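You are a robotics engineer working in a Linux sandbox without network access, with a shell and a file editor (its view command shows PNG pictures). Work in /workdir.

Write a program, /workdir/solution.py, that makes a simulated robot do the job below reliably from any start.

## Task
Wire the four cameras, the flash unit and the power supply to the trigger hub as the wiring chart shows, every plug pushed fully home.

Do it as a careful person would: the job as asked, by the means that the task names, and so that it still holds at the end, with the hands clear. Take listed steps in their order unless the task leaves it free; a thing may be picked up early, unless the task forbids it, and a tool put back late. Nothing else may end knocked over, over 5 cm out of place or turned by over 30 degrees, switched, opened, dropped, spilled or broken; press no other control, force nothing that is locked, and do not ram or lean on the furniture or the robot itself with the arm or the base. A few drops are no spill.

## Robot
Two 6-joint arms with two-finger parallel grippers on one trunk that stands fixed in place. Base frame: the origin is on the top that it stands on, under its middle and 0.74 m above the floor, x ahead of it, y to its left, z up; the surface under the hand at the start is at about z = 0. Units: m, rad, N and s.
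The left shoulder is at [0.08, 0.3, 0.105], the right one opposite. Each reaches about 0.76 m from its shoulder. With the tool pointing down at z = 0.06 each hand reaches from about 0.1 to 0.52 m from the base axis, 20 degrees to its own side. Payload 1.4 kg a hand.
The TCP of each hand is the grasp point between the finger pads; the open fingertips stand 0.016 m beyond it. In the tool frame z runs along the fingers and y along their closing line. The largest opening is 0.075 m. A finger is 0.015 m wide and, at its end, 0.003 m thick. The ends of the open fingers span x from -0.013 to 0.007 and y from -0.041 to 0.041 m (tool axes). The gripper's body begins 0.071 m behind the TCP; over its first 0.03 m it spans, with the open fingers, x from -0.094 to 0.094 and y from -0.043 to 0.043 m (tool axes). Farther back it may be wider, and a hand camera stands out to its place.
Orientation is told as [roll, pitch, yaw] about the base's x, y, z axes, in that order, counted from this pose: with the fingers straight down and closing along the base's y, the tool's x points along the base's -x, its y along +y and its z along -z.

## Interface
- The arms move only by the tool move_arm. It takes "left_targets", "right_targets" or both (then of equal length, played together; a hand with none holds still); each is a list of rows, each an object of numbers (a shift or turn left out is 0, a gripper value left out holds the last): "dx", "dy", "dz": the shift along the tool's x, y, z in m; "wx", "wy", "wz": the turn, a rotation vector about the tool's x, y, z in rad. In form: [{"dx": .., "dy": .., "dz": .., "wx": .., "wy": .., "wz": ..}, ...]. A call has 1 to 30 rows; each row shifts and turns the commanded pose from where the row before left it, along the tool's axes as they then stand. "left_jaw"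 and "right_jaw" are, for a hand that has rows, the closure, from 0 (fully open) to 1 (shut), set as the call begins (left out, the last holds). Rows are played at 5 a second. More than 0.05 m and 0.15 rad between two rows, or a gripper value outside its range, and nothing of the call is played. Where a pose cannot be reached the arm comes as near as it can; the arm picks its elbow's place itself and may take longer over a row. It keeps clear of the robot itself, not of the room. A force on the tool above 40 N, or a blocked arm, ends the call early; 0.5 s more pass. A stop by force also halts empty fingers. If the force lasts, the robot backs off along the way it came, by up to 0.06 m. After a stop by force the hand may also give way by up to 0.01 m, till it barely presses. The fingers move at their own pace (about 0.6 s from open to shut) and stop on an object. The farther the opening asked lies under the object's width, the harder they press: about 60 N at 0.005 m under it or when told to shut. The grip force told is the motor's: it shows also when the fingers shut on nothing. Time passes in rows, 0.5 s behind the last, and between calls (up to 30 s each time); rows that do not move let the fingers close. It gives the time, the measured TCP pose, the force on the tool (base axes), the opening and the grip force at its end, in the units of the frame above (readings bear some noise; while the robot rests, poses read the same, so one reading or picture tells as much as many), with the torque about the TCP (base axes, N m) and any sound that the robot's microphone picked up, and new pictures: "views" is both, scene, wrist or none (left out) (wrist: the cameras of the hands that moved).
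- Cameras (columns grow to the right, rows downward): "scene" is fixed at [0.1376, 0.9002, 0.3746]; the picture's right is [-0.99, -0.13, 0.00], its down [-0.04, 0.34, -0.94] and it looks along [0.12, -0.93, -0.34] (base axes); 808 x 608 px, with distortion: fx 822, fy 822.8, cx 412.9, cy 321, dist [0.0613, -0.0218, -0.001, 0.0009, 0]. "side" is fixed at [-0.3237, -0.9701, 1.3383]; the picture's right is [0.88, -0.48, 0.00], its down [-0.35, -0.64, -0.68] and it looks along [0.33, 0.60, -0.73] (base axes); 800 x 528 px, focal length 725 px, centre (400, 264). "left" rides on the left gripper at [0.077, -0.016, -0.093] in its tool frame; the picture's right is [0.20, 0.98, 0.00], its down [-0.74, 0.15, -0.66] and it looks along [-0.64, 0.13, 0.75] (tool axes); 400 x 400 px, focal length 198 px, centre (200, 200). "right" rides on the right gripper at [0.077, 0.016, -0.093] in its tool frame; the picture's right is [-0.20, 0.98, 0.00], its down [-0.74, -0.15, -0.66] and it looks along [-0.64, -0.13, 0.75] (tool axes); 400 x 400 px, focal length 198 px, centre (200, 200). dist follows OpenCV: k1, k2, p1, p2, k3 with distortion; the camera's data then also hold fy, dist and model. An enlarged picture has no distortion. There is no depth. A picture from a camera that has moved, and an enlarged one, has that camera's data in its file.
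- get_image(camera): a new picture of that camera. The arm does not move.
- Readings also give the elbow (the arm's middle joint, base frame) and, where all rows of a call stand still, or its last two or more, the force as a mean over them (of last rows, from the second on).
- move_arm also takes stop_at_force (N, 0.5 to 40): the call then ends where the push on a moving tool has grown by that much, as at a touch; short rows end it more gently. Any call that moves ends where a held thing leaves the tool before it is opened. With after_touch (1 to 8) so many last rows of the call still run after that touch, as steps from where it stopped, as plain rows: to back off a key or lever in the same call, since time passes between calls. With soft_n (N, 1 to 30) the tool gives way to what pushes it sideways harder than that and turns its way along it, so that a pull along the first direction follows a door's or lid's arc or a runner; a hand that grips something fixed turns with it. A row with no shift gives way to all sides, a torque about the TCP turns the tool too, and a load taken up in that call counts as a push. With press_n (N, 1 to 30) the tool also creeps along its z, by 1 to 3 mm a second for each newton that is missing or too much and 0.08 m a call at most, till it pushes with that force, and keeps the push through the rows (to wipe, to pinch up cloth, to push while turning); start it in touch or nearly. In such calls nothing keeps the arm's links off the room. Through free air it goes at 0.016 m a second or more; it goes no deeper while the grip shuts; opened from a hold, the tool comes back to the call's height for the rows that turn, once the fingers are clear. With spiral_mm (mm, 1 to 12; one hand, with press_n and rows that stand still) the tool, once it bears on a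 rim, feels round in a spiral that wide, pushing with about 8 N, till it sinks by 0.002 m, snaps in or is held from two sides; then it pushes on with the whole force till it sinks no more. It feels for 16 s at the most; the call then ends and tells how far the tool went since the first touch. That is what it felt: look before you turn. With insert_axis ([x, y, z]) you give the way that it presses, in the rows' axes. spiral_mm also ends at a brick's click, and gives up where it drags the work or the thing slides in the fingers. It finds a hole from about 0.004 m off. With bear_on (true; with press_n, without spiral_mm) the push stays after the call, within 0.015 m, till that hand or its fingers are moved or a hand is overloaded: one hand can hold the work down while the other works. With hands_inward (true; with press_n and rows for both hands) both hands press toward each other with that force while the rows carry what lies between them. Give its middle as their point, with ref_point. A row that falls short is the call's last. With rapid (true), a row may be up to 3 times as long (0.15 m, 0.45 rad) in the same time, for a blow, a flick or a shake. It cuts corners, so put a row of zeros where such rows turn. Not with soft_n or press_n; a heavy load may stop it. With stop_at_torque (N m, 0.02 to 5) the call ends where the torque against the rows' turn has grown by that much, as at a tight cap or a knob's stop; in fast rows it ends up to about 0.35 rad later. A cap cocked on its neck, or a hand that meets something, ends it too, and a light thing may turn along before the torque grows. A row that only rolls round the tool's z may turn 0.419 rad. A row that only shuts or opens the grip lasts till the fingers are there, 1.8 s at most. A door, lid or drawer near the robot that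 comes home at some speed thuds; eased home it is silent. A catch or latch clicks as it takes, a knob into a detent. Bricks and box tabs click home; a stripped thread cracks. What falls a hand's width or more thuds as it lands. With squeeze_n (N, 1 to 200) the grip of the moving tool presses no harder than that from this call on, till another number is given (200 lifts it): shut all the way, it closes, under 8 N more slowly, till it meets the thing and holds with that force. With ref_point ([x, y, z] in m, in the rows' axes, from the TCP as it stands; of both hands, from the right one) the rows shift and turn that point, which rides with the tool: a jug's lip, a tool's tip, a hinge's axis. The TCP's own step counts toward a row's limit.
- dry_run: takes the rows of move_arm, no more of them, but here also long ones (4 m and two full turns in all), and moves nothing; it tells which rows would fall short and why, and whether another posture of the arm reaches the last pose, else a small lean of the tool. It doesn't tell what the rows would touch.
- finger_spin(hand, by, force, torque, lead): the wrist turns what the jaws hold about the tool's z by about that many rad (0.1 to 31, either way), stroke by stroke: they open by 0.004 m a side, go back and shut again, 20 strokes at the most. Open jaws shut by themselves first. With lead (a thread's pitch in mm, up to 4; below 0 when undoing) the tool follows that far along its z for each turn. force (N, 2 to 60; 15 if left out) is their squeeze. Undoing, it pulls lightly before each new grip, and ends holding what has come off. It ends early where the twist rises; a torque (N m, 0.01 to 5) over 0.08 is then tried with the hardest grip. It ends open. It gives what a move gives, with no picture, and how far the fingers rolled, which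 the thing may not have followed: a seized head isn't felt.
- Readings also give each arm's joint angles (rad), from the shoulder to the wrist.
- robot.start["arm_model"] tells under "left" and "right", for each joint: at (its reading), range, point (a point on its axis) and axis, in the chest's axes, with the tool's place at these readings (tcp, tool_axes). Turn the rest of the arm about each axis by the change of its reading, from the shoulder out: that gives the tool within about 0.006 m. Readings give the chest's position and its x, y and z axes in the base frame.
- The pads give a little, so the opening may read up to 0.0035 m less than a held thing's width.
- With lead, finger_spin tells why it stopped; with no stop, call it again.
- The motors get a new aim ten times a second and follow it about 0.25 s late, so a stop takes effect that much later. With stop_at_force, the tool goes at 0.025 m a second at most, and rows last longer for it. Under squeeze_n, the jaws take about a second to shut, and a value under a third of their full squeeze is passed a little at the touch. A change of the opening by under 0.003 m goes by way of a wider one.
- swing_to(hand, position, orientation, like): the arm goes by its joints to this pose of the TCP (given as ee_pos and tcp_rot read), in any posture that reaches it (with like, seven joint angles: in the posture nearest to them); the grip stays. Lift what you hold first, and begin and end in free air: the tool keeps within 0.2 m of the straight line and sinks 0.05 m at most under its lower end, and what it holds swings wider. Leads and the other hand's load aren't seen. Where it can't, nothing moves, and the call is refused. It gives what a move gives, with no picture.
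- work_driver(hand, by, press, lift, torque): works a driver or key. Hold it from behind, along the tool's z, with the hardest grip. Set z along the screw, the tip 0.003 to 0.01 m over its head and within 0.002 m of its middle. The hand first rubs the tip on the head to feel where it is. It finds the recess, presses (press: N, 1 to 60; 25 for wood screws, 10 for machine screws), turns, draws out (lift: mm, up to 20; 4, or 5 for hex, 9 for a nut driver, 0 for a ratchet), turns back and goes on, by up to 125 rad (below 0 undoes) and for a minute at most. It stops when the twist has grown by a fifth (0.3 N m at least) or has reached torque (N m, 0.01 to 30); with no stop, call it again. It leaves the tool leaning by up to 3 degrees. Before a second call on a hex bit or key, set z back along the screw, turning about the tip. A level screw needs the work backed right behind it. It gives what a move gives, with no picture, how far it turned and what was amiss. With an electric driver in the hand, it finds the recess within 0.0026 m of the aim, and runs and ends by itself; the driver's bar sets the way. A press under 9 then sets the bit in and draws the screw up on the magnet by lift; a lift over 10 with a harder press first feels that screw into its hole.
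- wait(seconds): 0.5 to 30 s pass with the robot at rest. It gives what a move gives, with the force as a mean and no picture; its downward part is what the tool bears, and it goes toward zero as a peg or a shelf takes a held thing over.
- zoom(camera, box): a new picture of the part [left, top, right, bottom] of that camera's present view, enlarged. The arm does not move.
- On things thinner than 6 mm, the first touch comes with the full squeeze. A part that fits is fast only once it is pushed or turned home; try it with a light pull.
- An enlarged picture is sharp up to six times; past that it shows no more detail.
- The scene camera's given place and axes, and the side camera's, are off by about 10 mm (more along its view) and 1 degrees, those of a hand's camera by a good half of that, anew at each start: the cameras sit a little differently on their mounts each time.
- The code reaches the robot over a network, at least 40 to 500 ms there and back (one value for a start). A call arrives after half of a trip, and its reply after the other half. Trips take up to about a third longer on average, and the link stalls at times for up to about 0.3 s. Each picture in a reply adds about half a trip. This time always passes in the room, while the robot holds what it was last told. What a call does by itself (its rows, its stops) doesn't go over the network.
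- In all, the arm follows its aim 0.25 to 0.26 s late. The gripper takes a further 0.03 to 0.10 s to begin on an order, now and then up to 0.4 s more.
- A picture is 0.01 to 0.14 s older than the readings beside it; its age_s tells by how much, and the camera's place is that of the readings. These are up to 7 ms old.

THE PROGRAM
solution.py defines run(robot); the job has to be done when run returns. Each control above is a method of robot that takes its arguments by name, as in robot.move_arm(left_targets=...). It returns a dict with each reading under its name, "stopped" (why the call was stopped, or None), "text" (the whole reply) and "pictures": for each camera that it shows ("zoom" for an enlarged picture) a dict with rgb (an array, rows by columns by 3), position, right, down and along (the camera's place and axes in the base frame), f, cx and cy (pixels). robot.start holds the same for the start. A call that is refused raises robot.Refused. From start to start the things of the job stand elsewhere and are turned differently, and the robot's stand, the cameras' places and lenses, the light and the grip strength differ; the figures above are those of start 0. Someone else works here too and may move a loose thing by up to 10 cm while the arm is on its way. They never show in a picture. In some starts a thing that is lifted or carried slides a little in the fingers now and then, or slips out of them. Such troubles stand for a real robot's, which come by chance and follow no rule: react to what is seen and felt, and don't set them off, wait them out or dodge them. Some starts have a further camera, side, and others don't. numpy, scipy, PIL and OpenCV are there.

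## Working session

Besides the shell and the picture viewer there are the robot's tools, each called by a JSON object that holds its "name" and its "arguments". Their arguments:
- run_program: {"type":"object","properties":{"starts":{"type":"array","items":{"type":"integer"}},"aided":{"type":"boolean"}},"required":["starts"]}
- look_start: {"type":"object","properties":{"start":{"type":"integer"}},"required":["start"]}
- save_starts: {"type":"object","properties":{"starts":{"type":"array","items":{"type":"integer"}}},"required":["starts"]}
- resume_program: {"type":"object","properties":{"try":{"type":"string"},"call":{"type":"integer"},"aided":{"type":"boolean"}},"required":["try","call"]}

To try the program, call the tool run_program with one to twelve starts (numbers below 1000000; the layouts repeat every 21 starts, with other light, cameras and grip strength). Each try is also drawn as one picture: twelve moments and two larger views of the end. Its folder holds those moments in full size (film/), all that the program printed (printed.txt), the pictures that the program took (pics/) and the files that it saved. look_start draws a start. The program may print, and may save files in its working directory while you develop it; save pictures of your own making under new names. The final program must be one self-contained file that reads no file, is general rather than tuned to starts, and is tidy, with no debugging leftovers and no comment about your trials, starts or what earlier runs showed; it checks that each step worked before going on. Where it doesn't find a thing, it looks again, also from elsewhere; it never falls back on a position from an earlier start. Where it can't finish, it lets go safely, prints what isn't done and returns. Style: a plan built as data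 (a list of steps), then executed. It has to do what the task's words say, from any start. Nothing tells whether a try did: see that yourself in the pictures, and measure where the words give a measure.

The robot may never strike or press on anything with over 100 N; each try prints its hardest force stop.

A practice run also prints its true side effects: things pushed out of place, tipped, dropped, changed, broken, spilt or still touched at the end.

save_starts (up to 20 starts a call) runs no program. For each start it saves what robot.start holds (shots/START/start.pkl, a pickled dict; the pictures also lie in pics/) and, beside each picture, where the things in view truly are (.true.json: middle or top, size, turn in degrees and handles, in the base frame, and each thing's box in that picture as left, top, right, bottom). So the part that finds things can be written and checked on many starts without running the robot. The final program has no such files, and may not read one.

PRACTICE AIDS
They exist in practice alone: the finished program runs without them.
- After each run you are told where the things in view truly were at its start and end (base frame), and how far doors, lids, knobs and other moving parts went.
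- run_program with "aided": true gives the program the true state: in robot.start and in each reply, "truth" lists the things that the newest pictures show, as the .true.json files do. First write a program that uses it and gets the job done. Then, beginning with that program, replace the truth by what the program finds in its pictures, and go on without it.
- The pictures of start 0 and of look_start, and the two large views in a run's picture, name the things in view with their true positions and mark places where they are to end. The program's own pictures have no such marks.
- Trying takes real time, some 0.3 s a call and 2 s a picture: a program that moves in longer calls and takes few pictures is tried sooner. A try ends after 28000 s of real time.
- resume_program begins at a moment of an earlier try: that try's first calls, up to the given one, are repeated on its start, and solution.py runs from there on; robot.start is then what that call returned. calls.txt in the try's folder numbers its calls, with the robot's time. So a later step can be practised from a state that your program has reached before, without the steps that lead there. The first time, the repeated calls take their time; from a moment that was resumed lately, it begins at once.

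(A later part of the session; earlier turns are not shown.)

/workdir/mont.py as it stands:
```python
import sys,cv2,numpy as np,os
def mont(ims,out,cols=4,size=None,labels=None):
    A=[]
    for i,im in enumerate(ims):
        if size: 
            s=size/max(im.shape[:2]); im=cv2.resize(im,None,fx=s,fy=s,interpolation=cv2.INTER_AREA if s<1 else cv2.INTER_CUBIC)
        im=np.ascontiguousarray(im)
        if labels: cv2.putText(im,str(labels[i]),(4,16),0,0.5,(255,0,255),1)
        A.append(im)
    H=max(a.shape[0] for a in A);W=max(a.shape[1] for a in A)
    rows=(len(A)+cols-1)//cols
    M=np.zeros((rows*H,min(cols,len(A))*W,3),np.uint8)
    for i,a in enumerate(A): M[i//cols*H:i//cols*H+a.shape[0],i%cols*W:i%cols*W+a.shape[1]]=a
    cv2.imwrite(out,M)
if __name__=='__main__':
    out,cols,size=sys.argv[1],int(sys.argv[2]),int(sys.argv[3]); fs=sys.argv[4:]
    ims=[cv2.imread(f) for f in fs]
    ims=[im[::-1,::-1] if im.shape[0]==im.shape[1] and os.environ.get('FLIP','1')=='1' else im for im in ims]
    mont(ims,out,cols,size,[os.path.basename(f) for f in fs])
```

```bash
cd /workdir && cat src/c_calib.py && cat mk.sh sm.sh xdev.py && for s in 45 47 48 49 53 57 59 61 62; do echo == $s; grep -n "F \|touch\|HOME\|PLACE sync" runs/031_start$s/dbg.txt | tail -9; done
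```

```text
# ---------------------------------------------------------------- calibration

FINGERTIP = np.array([6.5, 2.5, 16.0]) * MM  # midway between the fingers' near corners, in tool axes
# Sections of a finger: z, its near and far x, and its inner and outer y from the opening's edge.
FINGER = np.array([[16.0, 6.5, -5.4, 0.0, 2.8], [-10.8, 6.3, -30.0, 0.75, 7.6],
                   [-48.0, 6.0, -50.0, 3.0, 23.3], [-71.0, 20.0, -94.0, 3.0, 26.0]]) * MM
ERROR_SPREAD = np.array([0.025, 0.015, 0.015, 0.05, 0.04, 0.06] + [0.006] * 3 + [0.01] * 3 + [0.003] * 3)


def gripper_silhouette(views):
    """What stays dark in all these equally framed views, which is the gripper."""
    brightest = np.max([view.rgb.max(axis=2) for view in views], axis=0)
    level, _ = cv2.threshold(brightest, 0, 255, cv2.THRESH_OTSU)
    labels, _ = ndimage.label(brightest < level)
    return ndimage.binary_fill_holes(np.isin(labels, labels[-1][labels[-1] > 0]))


def mask_gripper(view, model):
    """Mark the gripper in a view, after a full view of the same camera in which it is marked."""
    scale = model.focal / view.focal
    warp = np.c_[scale * np.eye(2), model.centre - scale * view.centre]
    view.free = cv2.warpAffine(model.free, warp, view.free.shape, borderMode=cv2.BORDER_REPLICATE,
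                               flags=cv2.INTER_LINEAR | cv2.WARP_INVERSE_MAP)
    return view


def finger_sections(opening):
    """The corners of each finger's sections, in tool axes."""
    return np.array([[[(x, FINGERTIP[1] + side * (opening / 2 + y), z) for x in (near, far)
                       for y in (inner, outer)] for z, near, far, inner, outer in FINGER]
                     for side in (-1, 1)])


def mask_fingers(view, opening):
    """Mark the fingers in a view, from their shape."""
    covered = np.zeros(view.free.shape, np.uint8)
    for finger in view.pixels(apply(inverse(view.chain.mount), finger_sections(opening))):
        for part in (finger[:2], finger[1:3]):
            cv2.fillConvexPoly(covered, cv2.convexHull(part.reshape(-1, 2).round().astype(np.int32)), 1)
    view.free = view.free * ~ndimage.binary_dilation(covered, iterations=2)
    return view


def fingertip_rays(views):
    """Rays to the two fingertips, in the camera's axes, the one at the tool's -y first."""
    dark = gripper_silhouette(views)
    middle = int(views[0].pixels(inverse(views[0].chain.mount)[:3, 3])[0])
    tips = []
    for columns in (slice(0, middle), slice(middle, None)):
        half = np.zeros_like(dark)
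        half[:, columns] = dark[:, columns]
        rows, cols = np.nonzero(half)
        end = rows <= rows.min() + 3
        tips.append((cols[end].mean(), rows[end].mean() - 2))
    return views[0].directions(tips)


def cross_rays(poses, rays):
    """Where pairs of rays come closest, how far along each that is, and the angle they miss by."""
    origins = poses[:, :, :3, 3]
    rays = (poses[:, :, :3, :3] @ rays[..., None])[..., 0]
    base, normal = origins[:, 1] - origins[:, 0], np.cross(rays[:, 0], rays[:, 1])
    ranges = np.stack([np.sum(np.cross(base, rays[:, 1 - k]) * normal, axis=1) for k in (0, 1)], 1)
    ranges /= np.sum(normal ** 2, axis=1, keepdims=True) + 1e-12
    slope = np.linalg.norm(np.cross(base[:, None], rays), axis=(1, 2))
    points = (origins + ranges[..., None] * rays).mean(axis=1)
    return points, ranges, np.sum(base * normal, axis=1) / (slope + 1e-9)


def features(view):
    """Rays to a view's small features, in the camera's axes, and their descriptions."""
    scale = 2 if view.focal < 300 else 1
    grey = cv2.resize(cv2.cvtColor(view.rgb, cv2.COLOR_RGB2GRAY), None, fx=scale, fy=scale,
                      interpolation=cv2.INTER_CUBIC)
    free = cv2.resize((view.free > 0.99).astype(np.uint8), None, fx=scale, fy=scale)
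    points, descriptions = cv2.SIFT_create(900, contrastThreshold=0.02).detectAndCompute(grey, free)
    small = [i for i, point in enumerate(points) if point.size < 8 * scale]
    pixels = (np.array([points[i].pt for i in small]).reshape(-1, 2) + 0.25) / scale - 0.5
    return view.directions(pixels), unit(descriptions[small]) if small else None


def matched_rays(views):
    """Features seen in two views: the views' numbers and the two rays in camera axes."""
    found, matches = [features(view) for view in views], []
    for a, b in itertools.combinations(range(len(views)), 2):
        (rays_a, looks_a), (rays_b, looks_b) = found[a], found[b]
        if np.linalg.norm(views[a].eye - views[b].eye) < 0.03 or min(len(rays_a), len(rays_b)) < 8:
            continue
        unlike = 1 - looks_a @ looks_b.T
        partner, best = unlike.argmin(axis=1), unlike.min(axis=1)
        unlike[np.arange(len(partner)), partner] = 1
        for i in np.nonzero(best < 0.5 * unlike.min(axis=1))[0]:
            matches.append((a, b, *rays_a[i], *rays_b[partner[i]]))
    matches = np.random.default_rng(0).permutation(np.array(matches).reshape(-1, 8))
    return matches[:, :2].astype(int), matches[:, 2:].reshape(-1, 2, 3)


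class Calibration:
    """Fits the arms' errors so that matched rays meet and the fingertips show where they are."""

    def __init__(self, views, tips):
        self.views, self.tips = views, tips
        self.pairs, self.rays = matched_rays(views)
        if len(self.pairs) < 100:
            raise Trouble("the pictures have too little in common")

    def poses(self):
        poses = np.empty((len(self.views), 4, 4))
        for chain in self.tips:
            own = [i for i, view in enumerate(self.views) if view.chain is chain]
            poses[own] = chain.true_pose(np.array([self.views[i].angles for i in own])) @ chain.mount
        return poses

    def crossings(self):
        return cross_rays(self.poses()[self.pairs], self.rays)

    def points(self):
        """The near features whose rays meet."""
        points, ranges, miss = self.crossings()
        return points[(np.abs(miss) < 0.003) & (ranges.min(axis=1) > 0.05) & (ranges.max(axis=1) < 0.5)]

    def sample(self, width):
        """A few fitting matches for each pair of views, with their weights."""
        _, ranges, miss = self.crossings()
        usable = (ranges.min(axis=1) > 0.05) & (ranges.max(axis=1) < 0.9) & (np.abs(miss) < 4 * width)
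        pair = self.pairs @ (len(self.views), 1)
        chosen = np.concatenate([np.nonzero(usable & (pair == p))[0][:8] for p in np.unique(pair)])
        return self.pairs[chosen], self.rays[chosen], 1 / np.sqrt(width * 0.003) / (1 + (miss[chosen] / width) ** 2)

    def fit(self, widths, guess=(), more=lambda poses, unknowns: []):
        """One round for each tolerated miss; more gives the misfits of further unknowns."""
        count = len(self.tips) * len(ERROR_SPREAD)
        ends = [FINGERTIP + side * (FULL_OPENING + FINGER[0, 4]) / 2 * LEFT for side in (-1, 1)]

        def misfit(unknowns, pairs, rays, weights):
            parts = []
            for chain, errors in zip(self.tips, unknowns[:count].reshape(len(self.tips), -1)):
                chain.errors = errors.copy()
                tips = unit(apply(inverse(chain.mount), ends)) - self.tips[chain]
                parts += [tips.ravel() / 0.001, errors / ERROR_SPREAD]
            poses = self.poses()
            miss = cross_rays(poses[pairs], rays)[2]
            return np.concatenate([miss * weights, *parts, more(poses, unknowns[count:])])

        unknowns = np.concatenate([chain.errors for chain in self.tips] + [guess])
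        for width in widths:
            sample = self.sample(width)
            misfits = misfit(unknowns, *sample)
            slopes = [(misfit(unknowns + step, *sample) - misfits) / 1e-6 for step in 1e-6 * np.eye(len(unknowns))]
            unknowns = unknowns - np.linalg.lstsq(np.transpose(slopes), misfits, rcond=None)[0]
            misfit(unknowns, *sample)
        for view in self.views:
            view.locate()
        return unknowns[count:]


#!/bin/bash
cd /workdir
if [ "$1" = final ]; then cat src/[a-y]_*.py | grep -v '#DBG$' > solution.py; else cat src/[a-y]_*.py xdev.py $1 > solution.py; fi
python -m py_compile solution.py
#!/bin/bash
# sm.sh RUN [START]
for d in runs/$1_start${2:-*}; do echo "== $d"; grep -E "^order|^PLACE|HOME|TROUBLE|Error|Trouble|END|stopped|RELAY|NOT" $d/dbg.txt | cut -c1-${W:-150} | uniq -c | sed 's/^ *1 //' | awk '/HOME/{printf " -> %s\n",$NF; o=0; next} {if(o)printf "\n"; printf "%s",$0; o=1} END{print ""}'; done
import pickle,time,traceback,zlib
_f=open('dbg.txt','w'); _k=open('keep.pkl','wb'); _t0=time.time()
np.set_printoptions(precision=1,suppress=True,linewidth=200)
def say(*a): print(*a,file=_f,flush=True)
def show(P): return f'{P[:3,3]*1000} {np.degrees(turn_vector(P))}'
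def _plain(o):
    if isinstance(o,View): return dict(T='View',rgb=o.rgb,focal=o.focal,centre=o.centre,angles=o.angles,tool=o.tool,pose=o.pose,eye=o.eye,free=np.packbits(o.free>0.99),chain=dict(o.chain.__dict__))
    if isinstance(o,Kind): return dict(T='Kind',name=o.name)
    if isinstance(o,Socket): return dict(T='Socket',name=o.name)
    if isinstance(o,Plug): return dict(T='Plug',kind=o.kind.name,pose=o.pose,score=o.score)
    if isinstance(o,TableMap): return None
    if isinstance(o,(list,tuple)): return [_plain(x) for x in o]
    return o
_n=[0]
def keep(tag,*a):
    pickle.dump((tag,_plain(a)),_k); _k.flush(); say(f'      [{_n[0]} {tag} t={time.time()-_t0:.0f}]') if tag in('table','lost') else None; _n[0]+=1
_run=run
def run(robot):
    try: _run(robot)
    except Exception: say(traceback.format_exc())
    say('END',round(time.time()-_t0),'cpu',round(time.process_time()))
== 45
211:     F 5 [  1.3 -18.9  51.2] [-4.  -1.8  0.2] False
212:     F 13 [  4.  -18.7  51.4] [-0.9  2.   0.1] False
213:     F 18 [  7.7 -18.7  51. ] [-3.9 -2.5 -3.1] True
214:  HOME CAM 3 after 1
219:PLACE sync [-110.  -302.5    6. ] 15 -> FLASH right -0.5 88
231:   touch [3.8 0.  0.5] [-0.3  1.6  0.5] False
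232:     F 5 [  4.1 -98.4  50.8] [-0.8  1.1  0.5] False
233:     F 13 [  9.  -98.6  50.8] [-0.9  1.2 -1.7] False
234:     F 18 [ 12.4 -98.8  50.6] [-6.2 -3.5 -5.4] True
== 47
273:     F 5 [   2.1 -228.1   50.9] [2.  1.9 0.5] False
274:     F 13 [   4.  -228.3   50.6] [-4.1 -0.7 -3.6] False
275:     F 18 [   7.7 -227.6   50.5] [ 0.9  0.1 -2.7] True
276:  HOME camera 4 from the left after 1
280:PLACE sync [ -75. -285.    6.] -20 -> FLASH right -0.5 61
292:   touch [ 4.6 -0.4  0.4] [-2.4 -1.7 -2. ] False
293:     F 5 [  5.1 -99.9  51.1] [-1.1  0.8 -2. ] False
294:     F 13 [  9.9 -99.7  51.3] [-1.4 -0.4 -3.3] False
295:     F 18 [ 14.3 -99.1  51.2] [ 2.8  0.6 -2.1] True
== 48
179:     F 5 [   2.5 -164.8   51.8] [-2.9  1.  -2.8] False
180:     F 13 [   4.8 -165.1   51.6] [ 0.9  3.1 -0.6] False
181:     F 18 [   9.  -164.9   52. ] [ 0.2  0.7 -1.5] True
182:  HOME camera 3 from the left after 1
186:PLACE sync [ -72.5 -310.     6. ] 15 -> FLASH right -0.5 85
197:   touch [ 5.1 -1.3  1.3] [-1.   1.2 -0.8] False
198:     F 5 [  5.6 -99.9  51.7] [2.  3.  1.1] False
199:     F 13 [  9.9 -99.6  51.5] [ 1.6  1.9 -2. ] False
200:     F 18 [ 15.  -99.9  51.7] [ 1.   1.5 -4.4] True
== 49
40:     F 18 [   8.9 -164.7   51.9] [-8.8 -0.7 -5. ] True
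41:  HOME camera 3 from the left after 1
45:PLACE sync [ -45. -275.    6.] 0 -> the flash's SYNC right -0.5 110
55:   touch [ 4.3 -0.   0.4] [-0.1  0.3 -0.6] False
56:     F 5 [   5.2 -297.7   51.1] [-2.6  0.1 -3.1] False
57:     F 13 [   9.3 -297.6   50.9] [-0.4 -0.7 -3.6] False
58:     F 18 [  10.3 -298.7   51.2] [ 3.7  0.  -4.5] False
59:     F 22 [  11.4 -298.    50.9] [ 0.3  0.4 -4.9] False
60:     F 26 [  14.7 -299.2   51.4] [-0.8 -0.1 -5.7] True
== 53
202:     F 13 [  5.9 -20.7  51.9] [-3.   1.5 -1.1] False
203:     F 18 [  9.8 -20.6  51.5] [-2.7 -3.3 -2.4] True
204:  HOME CAM 3 after 1
208:PLACE sync [ -81.3 -296.3    6. ] 10 -> FLASH right -0.5 73
220:   touch [ 4.8 -0.6  1.1] [-2.3 -2.2 -1.7] False
221:     F 5 [   5.6 -100.6   52.1] [-0.7  0.2  0.5] False
222:     F 13 [  10.6 -100.7   51.8] [ 1.9  4.  -2.2] False
223:     F 18 [  13.8 -100.6   51.8] [-2.8 -1.8 -5.8] False
224:     F 22 [ 14.7 -99.7  51.9] [-1.7 -2.7 -5.1] True
== 57
193:     F 13 [  2.1 -19.6  51.8] [-6.2 -3.  -1.5] False
194:     F 18 [  6.7 -19.9  53.4] [0.3 2.2 0.7] True
195:  HOME CAM 3 after 1
199:PLACE sync [ -83.8 -317.5    6. ] 35 -> FLASH right -0.5 95
210:   touch [ 5.  -0.8  0.8] [-2.8 -2.3 -2.1] False
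211:     F 5 [   5.6 -100.    51.1] [-3.1 -1.5 -3.4] False
212:     F 13 [  10.3 -100.1   51.3] [ 0.3  1.3 -2.9] False
213:     F 18 [  11.5 -100.    51.2] [ 0.1  0.9 -3. ] False
214:     F 22 [  15.1 -100.    51.6] [ 2.5  3.1 -1.7] True
== 59
189:     F 13 [   3.9 -164.9   51.8] [-2.9 -0.5 -1.8] False
190:     F 18 [   8.1 -164.4   51.6] [-1.9 -1.4 -1.4] True
191:  HOME camera 3 from the left after 1
195:PLACE sync [-121.3 -295.     6. ] 20 -> FLASH right -0.5 85
205:   touch [ 4.  -0.9  1.4] [-0.9 -0.6  0.2] False
206:     F 5 [   4.3 -100.3   51.5] [-6.2 -4.5 -3.2] False
207:     F 13 [   9.  -100.4   51.8] [-1.2  1.1 -1.3] False
208:     F 18 [  10.1 -100.3   51.7] [-6.1 -4.  -5.1] False
209:     F 22 [  13.8 -100.7   51.8] [ 3.3  2.3 -2.2] True
== 61
230:     F 5 [  3.1 -20.   51.3] [-6.5 -3.2 -1.3] False
231:     F 13 [  5.5 -19.8  51.7] [3.  5.5 0.8] False
232:     F 18 [  9.6 -19.8  51.6] [ 2.8  3.5 -0.3] True
233:  HOME CAM 3 after 1
237:PLACE sync [-143.8 -283.8    6. ] -10 -> FLASH right -0.5 86
247:   touch [ 4.6 -0.9  1. ] [-2.1 -0.9 -1.1] False
248:     F 5 [  5.6 -99.7  50.8] [-1.8 -0.8  0. ] False
249:     F 13 [  9.7 -99.3  51.4] [3.4 3.8 0.1] False
250:     F 18 [ 13.9 -99.3  51.4] [ 2.   1.8 -1.2] True
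== 62
214:     F 13 [  5.4 -20.7  51.3] [0.6 3.3 0.6] False
215:     F 18 [  9.6 -20.5  51.3] [-0.8 -0.7 -2.6] True
216:  HOME CAM 3 after 1
220:PLACE sync [ -47.5 -313.8    6. ] 10 -> FLASH right -0.5 86
230:   touch [ 4.2 -1.   1.3] [-3.1 -1.1 -1. ] False
231:     F 5 [  4.4 -99.9  51.5] [-2.2 -0.9  0.2] False
232:     F 13 [   8.7 -100.    51.6] [-3.4 -2.  -4.1] False
233:     F 18 [ 11.6 -99.8  51.4] [-2.2 -0.4 -3.6] False
234:     F 22 [ 13.1 -99.2  51.5] [-1.9 -1.3 -5.5] True
```

```bash
cd /workdir && grep -l "blocked" runs/0[23]*/dbg.txt; for f in $(grep -l "blocked" runs/0[23]*/dbg.txt); do echo "== $f"; grep -n -B7 -A6 "blocked" $f | cut -c1-170 | head -40; done | head -150
```

```text
runs/021_start0/dbg.txt
runs/022_start0/dbg.txt
runs/025_start0/dbg.txt
runs/025_start1/dbg.txt
runs/027_start0/dbg.txt
runs/027_start1/dbg.txt
runs/027_start2/dbg.txt
runs/030_start29/dbg.txt
runs/031_start47/dbg.txt
== runs/021_start0/dbg.txt
12-   F 10 [ 1.95 -3.14  4.92] [-11.5   0.3  -0.4]
13-   F 12 [ 2.49 -3.61  5.35] [-14.   2.  -1.]
14-   F 14 [ 3.54 -3.51  5.9 ] [-20.6   0.4  -2.9]
15-   F 16 [ 5.99 -3.17  8.31] [-23.2   0.4  -3.4]
16-   F 18 [ 6.53 -3.49  8.54] [-27.    0.9  -3.3]
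17-   F 20 [ 7.26 -3.47  8.98] [-27.6   1.4  -3.2]
18-   F 22 [-12.1   -3.54   3.21] [-0.8  0.3  0.7]
19:     TEXT ['stops so far: 1', 'stopped in row 3 (right hand): the arm was blocked (hand on something outside); the commanded pose is now the measured one']
20-   F 24 [-15.83  -3.46   3.82] [-1.4  0.7 -0.5]
21:     TEXT ['stops so far: 2', 'stopped in row 15 (right hand): the arm was blocked; the commanded pose is now the measured one']
22-   F 26 [-13.21  -2.86   5.31] [-3.2  0.7 -0.8]
23:     TEXT ['stops so far: 3', 'stopped in row 14 (right hand): the arm was blocked; the commanded pose is now the measured one']
24-unloaded [ 2.1  -1.1  11.25] [-2.6  1.3  0.7]
25-     TEXT ['stops so far: 3']
26-open [12.71  0.21 15.41] [-2.6  0.5 -0.1]
27-     TEXT ['stops so far: 3']
== runs/022_start0/dbg.txt
37-    hand.ramp(touching + force * newton)
38-    ~~~~~~~~~^^^^^^^^^^^^^^^^^^^^^^^^^^^
39-  File "solution.py", line 311, in ramp
40-    self.play(list(np.linspace(self.aim, aim, count + 1)[1:]) + [aim] * hold)
41-    ~~~~~~~~~^^^^^^^^^^^^^^^^^^^^^^^^^^^^^^^^^^^^^^^^^^^^^^^^^^^^^^^^^^^^^^^^
42-  File "solution.py", line 287, in play
43-    raise Trouble(f"the {self.name} arm stopped: {reply['stopped'] or 'out of reach'}")
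44:<run_path>.Trouble: the right arm stopped: stopped in row 4 (right hand): the arm was blocked; the commanded pose is now the measured one
45-
46-END 141 cpu 29
== runs/025_start0/dbg.txt
16-   touch [ 6.1 -1.1  2.8] [-0.4  0.9 -0.2] False
17-     F 6 [ 7.3 -2.2  3.2] [-9.3 -4.4 -1.8] False
18-     F 9 [ 7.7 -2.8  3.8] [-8.4 -1.3 -0.6] False
19-     F 12 [ 9.  -3.3  4.3] [-10.8  -1.5  -0.7] False
20-     F 14 [ 9.5 -3.8  4.7] [-10.9   0.2  -0.1] False
21-     F 16 [10.1 -4.3  5. ] [-14.9  -2.3  -0.7] False
22-     F 18 [10.7 -4.7  5.3] [-15.9  -2.   -1.2] False
23:      the right arm stopped: stopped in row 3 (right hand): the arm was blocked; the commanded pose is now the measured one
24-     unloaded [ 6.3 -5.8  2.1] [-2.6  0.1  0.1] False
25-     pulled [ 4.6 -2.4  2.1] [-1.7 -1.3  1.1]
26-   held [ 0. -0.  0.] [-0. -0.  0.] 0.95
27-   socket [ 0.  -1.4 -1.1] 0.17 0.41
28-  try 1 0 0
29-   line up [9.6 1.5 3.9]
--
81-   touch [ 6.1 -1.4  3.8] [-0.8  0.2  1.2] False
82-     F 6 [ 7.  -2.5  4.1] [-6.1 -1.5 -1.8] False
83-     F 9 [ 8.3 -3.1  4.3] [-9.7 -3.  -2.1] False
84-     F 12 [ 9.2 -3.6  4.9] [-10.1  -1.9  -0.1] False
85-     F 14 [ 9.4 -4.2  5.1] [-13.1  -1.3  -1.2] False
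86-     F 16 [ 9.9 -4.4  5.4] [-12.3   1.4   1.3] False
87-     F 18 [10.6 -4.9  5.7] [-17.9  -2.6  -0.9] False
88:      the right arm stopped: stopped in row 3 (right hand): the arm was blocked; the commanded pose is now the measured one
89-     unloaded [ 6.4 -6.1  3. ] [-2.6  0.  -0.6] False
90-     pulled [ 4.8 -2.2  2.7] [1.5 0.4 0.6]
91-   held [ 0.1 -0.  -0.1] [-0.  0.  0.] 0.95
92-   socket [ 0.  -0.1 -2.1] 0.16 0.4
93-  try 6 1.7 1.7
94-   line up [9.3 2.1 5.2]
--
110-   touch [ 6.2 -0.7  3.7] [-0.4 -0.2 -0.1] False
111-     F 6 [ 7.4 -1.6  4.3] [-3.7 -0.1 -1.5] False
112-     F 9 [ 8.1 -2.2  4.4] [-9.2 -1.3 -2. ] False
113-     F 12 [ 9.  -3.   4.9] [-10.3  -0.8  -0.3] False
114-     F 14 [ 9.6 -3.5  5.1] [-12.1  -1.5  -0.2] False
115-     F 16 [10.1 -3.9  5.5] [-13.5  -0.7  -1.8] False
116-     F 18 [10.6 -4.3  5.7] [-16.2  -1.5  -1.1] False
117:      the right arm stopped: stopped in row 3 (right hand): the arm was blocked; the commanded pose is now the measured one
118-     unloaded [ 6.5 -7.   2.6] [-2.4  0.8  0.6] False
119-     pulled [ 4.9 -4.4  2.2] [0.9 0.8 1.9]
== runs/025_start1/dbg.txt
18-   touch [15.4  1.6  7.9] [-1.1 -1.7 -0.3] False
19-     F 6 [16.4  1.2  8.5] [-1.8  0.3  0.6] False
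20-     F 9 [17.3  1.2  8.9] [-4.8  0.8 -1.4] False
21-     F 12 [18.1  0.8  9.4] [-10.5  -1.5  -0.8] False
22-     F 14 [18.6  0.7  9.6] [-12.   -1.3  -1.8] False
23-     F 16 [19.1  0.7  9.7] [-11.6  -0.3   0.2] False
24-     F 18 [19.6  0.7  9.9] [-14.2  -0.8  -1.2] False
25:      the right arm stopped: stopped in row 3 (right hand): the arm was blocked; the commanded pose is now the measured one
26-     unloaded [16.2  1.3  8.1] [-1.5  1.1  0.3] False
27-     pulled [14.4  2.6  7.6] [0.6 0.4 0.9]
28-   held [-0.2 -0.   0.1] [-0.   0.   0.1] 0.98
29-   socket [0.  1.4 5.3] 0.34 0.91
30-  try 1 0 0
31-   line up [9.1 1.1 3.5]
--
46-   touch [14.6  2.6  7.8] [ 3.3  2.8 -0.4] False
47-     F 6 [16.3  0.9  8. ] [-5.  -0.7 -1.6] False
48-     F 9 [17.1  1.   8.3] [-5.8 -0.7 -1.2] False
49-     F 12 [17.9  0.5  8.9] [-11.1  -3.6  -2. ] False
50-     F 14 [18.3  0.6  9.1] [-10.4  -1.1  -0.7] False
51-     F 16 [19.   0.3  9.2] [-12.7  -0.8  -1.5] False
52-     F 18 [19.5  0.2  9.5] [-15.1  -1.   -1. ] False
53:      the right arm stopped: stopped in row 3 (right hand): the arm was blocked; the commanded pose is now the measured one
54-     unloaded [16.   0.6  7.8] [-0.3  1.1  1.3] False
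55-     pulled [12.5  2.1  6.7] [-0.2 -0.5 -0.7]
56-  try 3 0 -1.6
57-   line up [15.2  0.6  4.7]
58-   line up [7.8 1.2 1.7]
59-   line up [3.8 1.  1.1]
60-   touch [14.8  1.3  7.4] [ 0.4  1.1 -0.3] False
61-     F 6 [16.3 -0.1  8. ] [-0.7  2.   1.2] False
62-     F 9 [16.9 -0.1  8.1] [-8.8 -3.  -2. ] False
63-     F 12 [17.9 -0.5  8.5] [-11.1  -2.2  -1.7] False
64-     F 14 [18.3 -0.6  8.6] [-13.   -1.9  -2.3] False
65-     F 16 [18.9 -0.8  8.9] [-13.5  -1.5  -0.6] False
66-     F 18 [19.5 -0.9  9.2] [-17.1  -3.8  -1.2] False
67:      the right arm stopped: stopped in row 3 (right hand): the arm was blocked; the commanded pose is now the measured one
68-     unloaded [15.7 -0.1  7.7] [-2.3 -0.4  0.2] False
69-     pulled [13.8  2.   6.1] [2.2 1.3 1.6]
70-  try 4 1.6 0
== runs/027_start0/dbg.txt
11-   held [-0.2 -0.1  0.3] [-0.  -0.8 -0. ] 0.81
12-   held [-0.2 -0.1  0.1] [-0.  -0.1 -0.1] 0.83
13-   socket [0.  0.5 0.1] 0.69 1.0
14-  try 0 0 0 depth 0.0
15-   line up [ 0.2 -0.5 -0. ]
16-   touch [ 3.8 -0.5  0.4] [ 0.2 -0.1 -0.6] False
17-     F (4, 6, 6) [ 5.2 -1.4  0.7] [-6.6 -1.9 -3.8] False
18:TROUBLE the right arm stopped: stopped in row 4 (right hand): the arm was blocked; the commanded pose is now the measured one
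19-  pairing [np.float64(17.7), np.float64(51.4), np.float64(65.1)]
20-      [8 table t=169]
21-leads [[('d', -89, -165, 15, 0.97), ('d', -65, -234, 15, 0.98)], [('d', -48, -5, -25, 0.98), ('d', -79, -65, -25, 0.96)], [('d', -105, 77, -30, 0.95), ('d', -145, 21, 
22-order 3.02 [('the blue camera', -165), ('the yellow camera', -5), ('the green camera', 77), ('the flash unit', -316), ('the red camera', 194), ('the power supply', 377
23-PLACE data [ -88.8 -165.     5.5] 15 -> CAM 3 right -0.5
24-   hover [3.1 1.6 0. ] [-1.2  0.8  0.2] z 5.5 0.55 1.0
--
72-   held [-0.2 -0.   0.1] [-0. -0. -0.] 0.91
73-   socket [ 0.   1.8 -0.1] 0.82 1.0
74-  try 0 0 0 depth 0.0
75-   line up [-1.1 -0.5 -0.2]
76-   touch [ 4.3 -1.1  0.3] [-3.5 -2.  -1.6] False
77-     F (4, 6, 6) [ 5.9 -2.   1. ] [-2.4  0.8 -1.8] False
78-     F (8, 10, 12, 12) [ 9.5 -3.4  1.4] [-11.5  -1.   -3.7] False
79:      the right arm stopped: stopped in row 8 (right hand): the arm was blocked; the commanded pose is now the measured one
80-     unloaded [ 7.9 -2.2 -0.2] [-0.7  0.6  0. ] False
81-  try 1 0 0 depth 0.0
82-   line up [ 2.  -2.5 -0.9]
83-   line up [1.8 0.8 1.5]
84-   line up [-0.1 -0.1 -0.2]
85-   touch [ 4.5 -1.4  0.3] [-0.3 -0.3  0.1] False
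86-     F (4, 6, 6) [ 6.1 -2.2  1.2] [ 1.1  2.6 -0.7] False
87-     F (8, 10, 12, 12) [ 9.6 -3.5  1.5] [-10.2  -0.1  -3.3] False
88:      the right arm stopped: stopped in row 8 (right hand): the arm was blocked; the commanded pose is now the measured one
89-     unloaded [ 8.1 -2.   0.1] [-3.6 -0.5 -0.3] False
90-  try 2 0 -1.5 depth 0.0
91-   line up [ 1.9 -2.4 -0.1]
92-   line up [0.3 1.  0.2]
93-   touch [ 4.9 -1.4  1.6] [-2.1 -0.9 -1.3] False
94-     F (4, 6, 6) [ 6.4 -2.1  2.1] [-2.5 -0.3  0.4] False
== runs/027_start1/dbg.txt
```

```bash
cd /workdir && for f in runs/030_start29/dbg.txt runs/031_start47/dbg.txt; do echo "== $f"; grep -n -B16 -A22 "blocked" $f | cut -c1-190 | head -70; done; grep -h "HOME" -B1 runs/0{29,30,31}_*/dbg.txt | grep " F " | awk '{print $2}' | sort -n | uniq -c
```

```text
== runs/030_start29/dbg.txt
239-PLACE sync [ -51.3 -323.8    6. ] -50 -> the flash's SYNC right -0.6 96
240-   hover [ 1.3 -0.4  0.9] [-1.2  0.5 -3.1] z 6.9 [0.86, 0.87]
241-   down [-0.4 -3.5 -0.5] z 6.3 0.41 [-1.8 -0.3 -0.8] [-0.3 -0.5  0.2]
242-   closed 10.6 [0.  0.3 0.4]
243-   held [-0.8 -0.2 -0.5] [0.  0.8 0.1] [0.69, 0.5, 0.71, 0.3, 0.55]
244-   held [-0.4 -0.1  0. ] [0.  0.2 0. ] [0.68, 0.52, 0.68, 0.34, 0.4]
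245-   held [-0.1 -0.1 -0. ] [0.  0.5 0. ] [0.76, 0.69, 0.74, 0.34, 0.44]
246-   socket [ 0.   0.7 -0.5] 0.79 1.0
247-  try 0 0 0 depth -2.8
248-   line up [-0.6 -0.1 -0.6]
249-   touch [ 5.3 -0.5  0. ] [-1.2 -0.3 -1.7] False
250-     F 5 [   2.9 -299.1   50.3] [-0.9 -1.  -1.8] False
251-     F 13 [   7.6 -298.6   50.3] [ 2.4  0.5 -4.1] False
252-     F 18 [   8.2 -299.5   50.3] [ 4.5  1.7 -4.3] False
253-     F 22 [   9.1 -298.1   50.5] [ 1.2 -1.  -6.2] False
254-     F 26 [  10.  -298.9   50.8] [ 5.2  0.2 -4.7] False
255:TROUBLE the right arm stopped: stopped in row 12 (right hand): the arm was blocked; the commanded pose is now the measured one
256-      [102 table t=2278]
257-leads [(-300, -39, -315, -45, 1.05)]
258-RELAY sync [ -38.8 -315.     6. ] -45 -> [ -70. -340.    6.] -46 right -0.5 0.063 0 the flash's SYNC
259-      lag 6.3 False [1.  0.6 0.2]
260-   hover [1.8 0.4 0.9] [-1.7  0.7 -1.5] z 6.9 [0.81, 0.1, 0.81]
261-   down [ 0.6 -0.4  1.4] z 6.7 0.79 [-2.1 -1.2 -0.2] [-0.6 -0.5 -0.8]
262-   closed 0.5 [-1.3 -1.   0.2]
263-TROUBLE the fingers did not get hold of the plug alone
264-      [105 table t=2340]
265-leads [(-300, -39, -318, -50, 1.07)]
266-RELAY sync [ -38.8 -317.5    6. ] -50 -> [ -82.5 -317.5    6. ] -46 right -0.5 0.063 0 the flash's SYNC
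267-   hover [1.1 1.9 0.7] [-1.1  0.   1.3] z 6.7 [0.79, 0.1, 0.79]
268-   down [0.6 0.4 1. ] z 6.4 0.77 [0.  1.  0.4] [-0.6 -0.3 -0.6]
269-   closed 0.7 [1.1 1.9 0.3]
270-TROUBLE the fingers did not get hold of the plug alone
271-      [108 table t=2406]
272-leads [(-300, -39, -318, -50, 1.13)]
273-RELAY sync [ -38.8 -317.5    6. ] -50 -> [ -82.5 -317.5    6. ] -46 right -0.5 0.063 0 the flash's SYNC
274-   hover [1.1 0.1 0.7] [-1.3  0.4 -1.2] z 6.7 [0.81, 0.1, 0.82]
275-   down [0.4 0.1 0.6] z 6.4 0.78 [-0.5  0.8 -0.7] [-0.6 -0.6 -0.2]
276-   closed 1.5 [-0.6 -0.1  0. ]
277-      [111 table t=2474]
== runs/031_start47/dbg.txt
236-   hover [1.6 1.5 1. ] [-0.6 -0.6 -1.9] z 6.5 [0.58, 0.27, 0.58, 0.22]
237-   parted 0.0 [ -9. -12.  -0.] [-1.4  0.3  0.4] [0.7 0.3 0.3]
238-   down [ 0.  -0.   0.6] z 6.4 0.8 [-0.3  0.3 -0.2] [-0.2 -0.6 -0.5]
239-   closed 15.8 [-0.3 -0.3  0.1]
240-   held [-0.8 -0.2  0.9] [ 0.  -0.4  0.1] [0.89, 0.8, 0.94, 0.88, 0.81]
241-   held [ 0.4 -0.1  1. ] [-0.   2.6  0. ] [0.77, 0.63, 0.71, 0.54, 0.73]
242-   held [-0.3 -0.1  3.4] [ 0.  -3.7  0. ] [0.68, 0.69, 0.75, 0.69, 0.67]
243-   socket [ 0.   0.9 -0.3] 0.7 1.0
244-  try 0 0 0 depth 0.0
245-   line up [-1.5 -0.3 -1.1]
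246-   line up [ 0.6  0.  -0.2]
247-   touch [ 3.6 -0.7 -0.3] [-3.6 -1.  -2. ] False
248-     F 5 [   4.2 -227.8   49.8] [ 1.7  1.8 -0.1] False
249-     F 13 [   5.4 -227.7   49.5] [-3.2  1.2 -2.3] False
250-     F 18 [   6.  -227.6   50. ] [ 1.7  1.2 -1. ] False
251-     F 22 [   6.4 -227.6   50.1] [-1.6 -0.8 -2.9] False
252:TROUBLE the right arm stopped: stopped in row 11 (right hand): the arm was blocked; the commanded pose is now the measured one
253-      [110 table t=1318]
254-leads [(-228, -66, -54, -155, 0.72), (-100, -75, -285, -15, 1.04), (-300, -99, -350, -20, 1.1)]
255-TROUBLE no hand can take the plug as it lies
256-   match data [-68.8 -53.8   5.5] True 3.3
257-      [111 table t=1344]
258-leads [(-228, -69, -54, 15, 0.81), (-100, -75, -285, -15, 1.07), (-300, -100, -349, -20, 1.12)]
259-PLACE data [-68.8 -53.8   5.5] 15 -> camera 4 from the left right -0.6 8
260-      lag 9.7 False [-3.6 -4.2 -2.4]
261-   hover [ 2.2 -0.2  1.1] [-1.7 -1.4 -2.3] z 6.6 [0.57, 0.35, 0.58, 0.23]
262-   parted 5.0 [-2.6 11.7  0. ] [0.6 1.1 1.8] [1.1 1.2 0.1]
263-   down [-0.3  3.9  2.2] z 6.4 0.78 [1.1 2.1 1.3] [ 0.6 -2.4 -1.9]
264-   down [0.5 1.3 1. ] z 6.6 0.69 [-0.5  0.9  1.9] [-0.1 -3.8 -2.7]
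265-   closed 15.7 [ 0.5  1.8 -0.3]
266-   held [-0.7 -0.2 -0.3] [-0.1  0.7  0.1] [0.91, 0.81, 0.91, 0.84, 0.85]
267-   held [-0.2 -0.   0.1] [-0.1  0.1 -0. ] [0.88, 0.82, 0.88, 0.65, 0.85]
268-   held [-0.1  0.   0. ] [-0.1 -0.1 -0. ] [0.9, 0.83, 0.9, 0.74, 0.86]
269-   socket [ 0.  -0.3 -0.2] 0.7 1.0
270-  try 0 0 0 depth 0.0
271-   line up [-0.6  0.6  0.4]
272-   touch [1.8 0.1 0.7] [-1.7 -0.3 -0.1] False
273-     F 5 [   2.1 -228.1   50.9] [2.  1.9 0.5] False
274-     F 13 [   4.  -228.3   50.6] [-4.1 -0.7 -3.6] False
    300 18
     23 22
     11 26
```

```bash
cd /workdir && ./sm.sh 031 42 | head -40; grep -n -B14 -A6 "out of reach" runs/031_start42/dbg.txt | cut -c1-200 | head -60; ls runs/031_start42 runs/031_start42/film | head -40; wc -l runs/031_start42/calls.txt
```

```text
== runs/031_start42
order 10.23 [('yellow', -5), ('green', 80), ('red', 195), ('power', 379), ('blue', -165), ('flash', -316)]
PLACE data [-77.5 -65.    5.5] -25 -> camera 3 from the left right -0.5 1000 -> 1
PLACE data [-43.8  -7.5   5.5] 0 -> CAM 4 right -0.5 158 -> 1
PLACE data [-103.8   78.7    5.5] -10 -> camera 2 from the left left -0.5 143 -> 1
PLACE data [-136.3  -80.     5.5] -80 -> CAM 2 left -0.5 5
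TROUBLE the fingers do not hold the plug by its sides
PLACE data [-136.3  -62.5    5.5] -75 -> CAM 2 left -0.5 11 -> 1
PLACE data [-182.5  138.7    5.5] -30 -> CAM 1 left -0.5 28
TROUBLE the left arm stopped: out of reach
      3 TROUBLE clearing the left arm stopped: out of reach
TROUBLE the left arm stopped: out of reach
      3 TROUBLE clearing the left arm stopped: out of reach
TROUBLE the left arm stopped: out of reach
      3 TROUBLE clearing the left arm stopped: out of reach
TROUBLE the left arm stopped: out of reach
      3 TROUBLE clearing the left arm stopped: out of reach
TROUBLE the left arm stopped: out of reach
      3 TROUBLE clearing the left arm stopped: out of reach
TROUBLE the left arm stopped: out of reach
      3 TROUBLE clearing the left arm stopped: out of reach
TROUBLE the left arm stopped: out of reach
      3 TROUBLE clearing the left arm stopped: out of reach
TROUBLE the left arm stopped: out of reach
      3 TROUBLE clearing the left arm stopped: out of reach
TROUBLE the left arm stopped: out of reach
      3 TROUBLE clearing the left arm stopped: out of reach
TROUBLE the left arm stopped: out of reach
      3 TROUBLE clearing the left arm stopped: out of reach
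TROUBLE the left arm stopped: out of reach
      3 TROUBLE clearing the left arm stopped: out of reach
TROUBLE the left arm stopped: out of reach
      3 TROUBLE clearing the left arm stopped: out of reach
TROUBLE the left arm stopped: out of reach
      3 TROUBLE clearing the left arm stopped: out of reach
TROUBLE the left arm stopped: out of reach
      3 TROUBLE clearing the left arm stopped: out of reach
TROUBLE the left arm stopped: out of reach
      3 TROUBLE clearing the left arm stopped: out of reach
TROUBLE the left arm stopped: out of reach
82-   held [-0.1  0.1 -0.2] [ 0.2  0.5 -0.1] [0.89, 0.84, 0.91, 0.66, 0.82]
83-   socket [ 0.  -0.4 -1. ] 0.66 1.0
84-  try 0 0 0 depth 0.0
85-   line up [ 0.8 -0.3 -0.7]
86-   touch [3.1 0.7 0.5] [-2.6  0.2  0.2] False
87-     F 5 [ 3.5 20.3 49.8] [-1.7 -1.9  1.5] False
88-     F 13 [ 6.  20.8 49.8] [-0.8 -1.9  1.1] False
89-     F 18 [10.5 20.7 49.9] [ 3.2 -2.8 -0.3] True
90-  HOME CAM 2 after 1
91-   seat [ 0.7 20.8 49.3] [-1.   0.3  0.7] [ 0.1 -0.2 -0.6] 0.0 0.88
92-      [37 table t=569]
93-leads [(228, -149, 195, -30, 1.11), (60, -183, 139, -30, 1.13), (300, -105, 379, 20, 1.15), (100, -78, 316, 20, 1.13), (-20, -89, -165, 15, 1.09), (-228, -70, -230, 15, 1.12), (-100, -83, -316, 5, 
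94-PLACE data [-182.5  138.7    5.5] -30 -> CAM 1 left -0.5 28
95-   hover [-1.1  1.7  1. ] [-0.  -1.2  0.5] z 6.5 [0.45, 0.27, 0.44, 0.26]
96:TROUBLE the left arm stopped: out of reach
97:TROUBLE clearing the left arm stopped: out of reach
98:TROUBLE clearing the left arm stopped: out of reach
99:TROUBLE clearing the left arm stopped: out of reach
100:TROUBLE the left arm stopped: out of reach
101:TROUBLE clearing the left arm stopped: out of reach
102:TROUBLE clearing the left arm stopped: out of reach
103:TROUBLE clearing the left arm stopped: out of reach
104:TROUBLE the left arm stopped: out of reach
105:TROUBLE clearing the left arm stopped: out of reach
106:TROUBLE clearing the left arm stopped: out of reach
107:TROUBLE clearing the left arm stopped: out of reach
108:TROUBLE the left arm stopped: out of reach
109:TROUBLE clearing the left arm stopped: out of reach
110:TROUBLE clearing the left arm stopped: out of reach
111:TROUBLE clearing the left arm stopped: out of reach
112:TROUBLE the left arm stopped: out of reach
113:TROUBLE clearing the left arm stopped: out of reach
114:TROUBLE clearing the left arm stopped: out of reach
115:TROUBLE clearing the left arm stopped: out of reach
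116:TROUBLE the left arm stopped: out of reach
117:TROUBLE clearing the left arm stopped: out of reach
118:TROUBLE clearing the left arm stopped: out of reach
119:TROUBLE clearing the left arm stopped: out of reach
120:TROUBLE the left arm stopped: out of reach
121:TROUBLE clearing the left arm stopped: out of reach
122:TROUBLE clearing the left arm stopped: out of reach
123:TROUBLE clearing the left arm stopped: out of reach
124:TROUBLE the left arm stopped: out of reach
125:TROUBLE clearing the left arm stopped: out of reach
126:TROUBLE clearing the left arm stopped: out of reach
127:TROUBLE clearing the left arm stopped: out of reach
128:TROUBLE the left arm stopped: out of reach
129:TROUBLE clearing the left arm stopped: out of reach
130:TROUBLE clearing the left arm stopped: out of reach
131:TROUBLE clearing the left arm stopped: out of reach
132:TROUBLE the left arm stopped: out of reach
133:TROUBLE clearing the left arm stopped: out of reach
134:TROUBLE clearing the left arm stopped: out of reach
135:TROUBLE clearing the left arm stopped: out of reach
136:TROUBLE the left arm stopped: out of reach
137:TROUBLE clearing the left arm stopped: out of reach
138:TROUBLE clearing the left arm stopped: out of reach
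139:TROUBLE clearing the left arm stopped: out of reach
140:TROUBLE the left arm stopped: out of reach
141:TROUBLE clearing the left arm stopped: out of reach
runs/031_start42:
calls.txt
dbg.txt
film
film.png
keep.pkl
pics
printed.txt
solution.py

runs/031_start42/film:
00_0s.png
01_23s.png
02_57s.png
03_85s.png
04_108s.png
05_159s.png
06_225s.png
07_287s.png
08_361s.png
09_446s.png
10_617s.png
11_708s.png
433 runs/031_start42/calls.txt
```

```bash
cd /workdir && grep -n -i "reach" runs/031_start42/calls.txt | head -5 | cut -c1-400; sed -n 225,262p runs/031_start42/calls.txt | cut -c1-200; head -3 runs/031_start42/calls.txt | cut -c1-300
```

```text
225 463.9 s move_arm
226 464.2 s get_image
227 466.4 s move_arm
228 466.7 s get_image
229 468.7 s move_arm
230 469.1 s get_image
231 471.2 s move_arm
232 471.5 s get_image
233 472.8 s move_arm
234 475.9 s move_arm
235 478.8 s move_arm
236 479.2 s get_image
237 481.2 s move_arm
238 481.6 s get_image
239 483.6 s move_arm
240 484.0 s get_image
241 486.1 s move_arm
242 486.4 s get_image
243 487.8 s move_arm
244 490.8 s move_arm
245 492.5 s dry_run
246 499.2 s move_arm
247 499.6 s zoom
248 500.8 s dry_run
249 501.2 s dry_run
250 503.6 s move_arm
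251 509.3 s move_arm
252 511.7 s move_arm
253 514.0 s move_arm
254 516.5 s move_arm
255 520.2 s move_arm
256 520.6 s zoom
257 523.3 s move_arm
258 525.6 s move_arm
259 525.9 s zoom
260 530.7 s move_arm
261 531.1 s zoom
262 535.2 s move_arm
1 1.5 s move_arm
2 5.8 s move_arm
3 6.2 s get_image
```

View /workdir/runs/031_start42/film/11_708s.png

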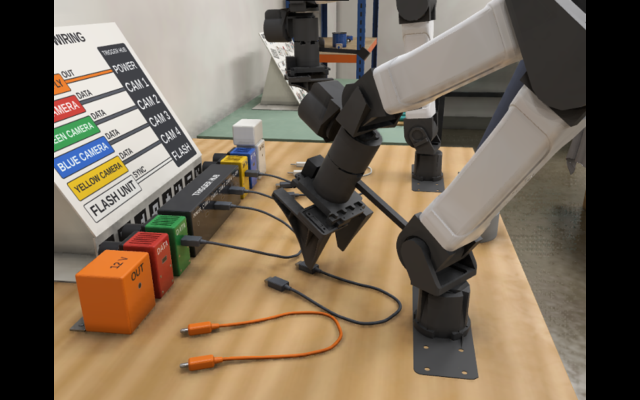

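```bash
cd /workdir && sed -n 285,325p runs/031_start42/calls.txt | cut -c1-200 | tr '\n' ';'; echo; cat runs/031_start42/printed.txt | head; cat dev.py
```

```text
285 582.4 s move_arm;286 585.3 s move_arm;287 585.6 s get_image;288 587.7 s move_arm;289 588.1 s get_image;290 590.1 s move_arm;291 590.5 s get_image;292 592.6 s move_arm;293 593.0 s get_image;294 594.3 s move_arm;295 597.2 s move_arm;296 598.8 s dry_run;297 604.4 s move_arm;298 604.9 s zoom;299 605.9 s dry_run;300 606.3 s dry_run;301 606.6 s dry_run;302 607.0 s dry_run;303 607.4 s dry_run;304 607.8 s dry_run;305 608.1 s dry_run;306 608.5 s dry_run;307 608.9 s dry_run;308 609.2 s dry_run;309 609.6 s dry_run;310 610.0 s dry_run;311 610.3 s dry_run;312 610.7 s dry_run;313 611.0 s dry_run;314 611.4 s dry_run;315 611.8 s dry_run;316 612.1 s dry_run;317 612.5 s dry_run;318 612.9 s dry_run;319 613.3 s dry_run;320 613.6 s dry_run;321 614.0 s dry_run;322 614.4 s dry_run;323 614.8 s dry_run;324 615.1 s dry_run;325 615.5 s dry_run;
plug in the other end of the lead of the green camera: the fingers do not hold the plug by its sides
plug in one end of the lead of the red camera: the left arm stopped: out of reach
the left arm stopped: out of reach
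the left arm stopped: out of reach
the left arm stopped: out of reach
plug in one end of the lead of the red camera: the left arm stopped: out of reach
the left arm stopped: out of reach
the left arm stopped: out of reach
the left arm stopped: out of reach
plug in one end of the lead of the red camera: the left arm stopped: out of reach
import pickle,glob,json,time,sys,copy,os
for _f in sorted(glob.glob('/workdir/src/[a-y]_*.py')): exec(compile(open(_f).read(),_f,'exec'))
np.set_printoptions(precision=2,suppress=True,linewidth=200)
from mont import mont
def load_survey(run):
    log=pickle.load(open(f'runs/{run}/log.pkl','rb')); st=log[0][1]
    ch={h:Chain(st,h) for h in('left','right')}; out={}
    for e in log[1:]:
        h=e[0].lstrip('f') if e[0][0]=='f' else e[0]; o=e[3]; c=ch[h]
        q=c.solve(tool_pose(o[h+'_ee_pos'],o[h+'_tcp_rot']),np.array(o[h+'_joint angles'])[c.moving])
        qc=c.solve(frame(e[1],e[2]),q); q=q-np.array([2.5,0.3,0,0.6,1.7,1.6])*MM*np.clip((qc-q)/0.004,-1,1)
        out.setdefault(e[0],[]).append([View(p,c,q) for p in [o['pictures'][h]]+e[4]])
    return st,ch,out
def truth_plugs(s):
    T={}
    for f in glob.glob(f'shots/{s%21}/pics/*.true.json'):
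        for t in json.load(open(f))['things']:
            if 'plug' in t['name']: T[tuple(t['centre'])]=t
    return list(T.values())
RUNS=['011_start0','011_start3','010_start5','011_start6','011_start9','011_start11']
def old_views(run):
    st,ch,S=load_survey(run); views=[];tips={};close=[]
    for h in ch:
        full=[v[0] for v in S[h]]; z=[v[1] for v in S[h][:6]]
        f=copy.copy(z[0]); f.rgb=np.zeros_like(f.rgb); f.rgb[40:]=S['f'+h][0][1].rgb[:-40]
        full[0].free=(~ndimage.binary_dilation(gripper_silhouette(full),iterations=3)).astype(np.float32)
        for vs in S[h]:
            for v in vs: mask_gripper(v,full[0])
        views+=full+z; close+=z; tips[ch[h]]=fingertip_rays(z+[f])
    return st,ch,S,views,tips,close
def overlay(v,kind,pose,k=1.25,txt=''):
    im=cv2.resize((v.rgb[...,::-1]*(0.75+0.25*v.free[...,None])).astype(np.uint8),None,fx=k,fy=k,interpolation=cv2.INTER_CUBIC)
    if pose is not None:
        P,N=plug_outline(v,kind,pose)
        for p in v.project(apply(pose,P)): cv2.circle(im,tuple(((p+.5)*k*16-8).astype(int)),10,(0,255,0),-1,cv2.LINE_AA,4)
        cv2.circle(im,tuple(((v.project(apply(pose,kind.tip*AHEAD))+.5)*k).astype(int)),2,(255,0,255),-1)
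    im=np.ascontiguousarray(im[::-1,::-1]); cv2.putText(im,txt,(4,14),0,.45,(0,255,255)); return im
def say(*a): print(*a)
def keep(*a): pass
def show(P): return f'{P[:3,3]*1000} {np.degrees(turn_vector(P))}'
def _back(o):
    K={k.name:k for k in KINDS}
    if isinstance(o,list): return [_back(x) for x in o]
    if not isinstance(o,dict): return o
    if o['T']=='View':
        v=View.__new__(View); v.__dict__.update(o); v.free=np.unpackbits(o['free']).reshape(400,400).astype(np.float32); v.chain=Chain.__new__(Chain); v.chain.__dict__.update(o['chain']); return v
    if o['T']=='Kind': return K[o['name']]
    if o['T']=='Socket': return next(s for s in SOCKETS if s.name==o['name'])
    if o['T']=='Plug': return Plug(K[o['kind']],o['pose'],o['score'])
def kept(run):
    f=open(glob.glob(f'runs/{run}*/keep.pkl')[0],'rb'); out=[]
    while 1:
        try: t,a=pickle.load(f); out.append((t,*_back(a)))
        except EOFError: return out
SURV=[0,1,2,4,7,8,12,13,16,18]
def survey_of(s,run='026'):
    _,views,tips=kept(f'{run}_start{s}/')[0] if 0 else kept_exact(f'{run}_start{s}')[0]
    n=len(views)//2; T={}
    for k in(0,1):
        c=views[k*n].chain; T[c]=tips[k]
        for v in views[k*n:(k+1)*n]: v.chain=c
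    return views,T,[v for v in views if v.focal>300]
def kept_exact(run):
    f=open(f'runs/{run}/keep.pkl','rb'); out=[]
    while 1:
        try: t,a=pickle.load(f); out.append((t,*_back(a)))
        except EOFError: return out
kept=kept_exact
def cal_of(s):
    fn=f'v/cal{s}.pkl'; views,T,close=survey_of(s)
    C=Calibration.__new__(Calibration); C.views,C.tips=views,T
    if not os.path.exists(fn): pickle.dump(matched_rays(views),open(fn,'wb'))
    C.pairs,C.rays=pickle.load(open(fn,'rb')); return C,close
def report(s,C):
    views=C.views; n=len(views)//2; out=f'{s:2d} '
    W=views[0].chain.world; R=inverse(W); out+=f'row {R[:3,3]*1000} {np.degrees(turn_vector(R))}'
    pts,rg,miss=C.crossings(); ok=(np.abs(miss)<0.002)&(rg.min(1)>0.05)&(rg.max(1)<0.4)
    for k in(0,1):
        own=ok&((C.pairs//n)==k).all(1); P=pts[own]
        t=P[(abs(P[:,2])<0.012)&(P[:,0]<-0.01)]; f=P[(abs(P[:,0])<0.012)&(P[:,2]>0.015)&(P[:,2]<0.075)&(abs(P[:,1])<0.33)]
        out+=f' | tab {np.median(t[:,2])*1000:.1f} ({len(t)}) face {np.median(f[:,0])*1000:.1f} ({len(f)})'
    # plugs against truth
    tv=[v for v in views if v.focal<300 and abs(heading(v.tool@frame(rotation=FINGERS_DOWN)))>1.1]
    M=TableMap(tv,*TABLE_AREA); A=[];B=[]
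    TP=truth_plugs(s)
    for kind in KINDS:
        for p in M.plugs(kind,0.8):
            m=apply(p.pose,(kind.tip-BODY-RELIEF)/2*AHEAD); w=apply(R,m)
            t=min(TP,key=lambda t:np.linalg.norm(t['centre']-w))
            if np.linalg.norm(t['centre']-w)<0.03: A.append(m[:2]); B.append(t['centre'][:2])
    A,B=np.array(A),np.array(B); a,b=A-A.mean(0),B-B.mean(0); z=(b@(1,1j)*np.conj(a@(1,1j))).sum()/np.sum(a**2)
    res=b@(1,1j)-a@(1,1j)*z/abs(z); org=B.mean(0)@(1,1j)-A.mean(0)@(1,1j)*z/abs(z)
    out+=f' | scale {abs(z):.4f} rms {np.sqrt(np.mean(abs(res)**2))*1000:.1f} org {org.real*1000:.1f} {org.imag*1000:.1f} {np.degrees(np.angle(z)):.2f}'
    print(out)
```

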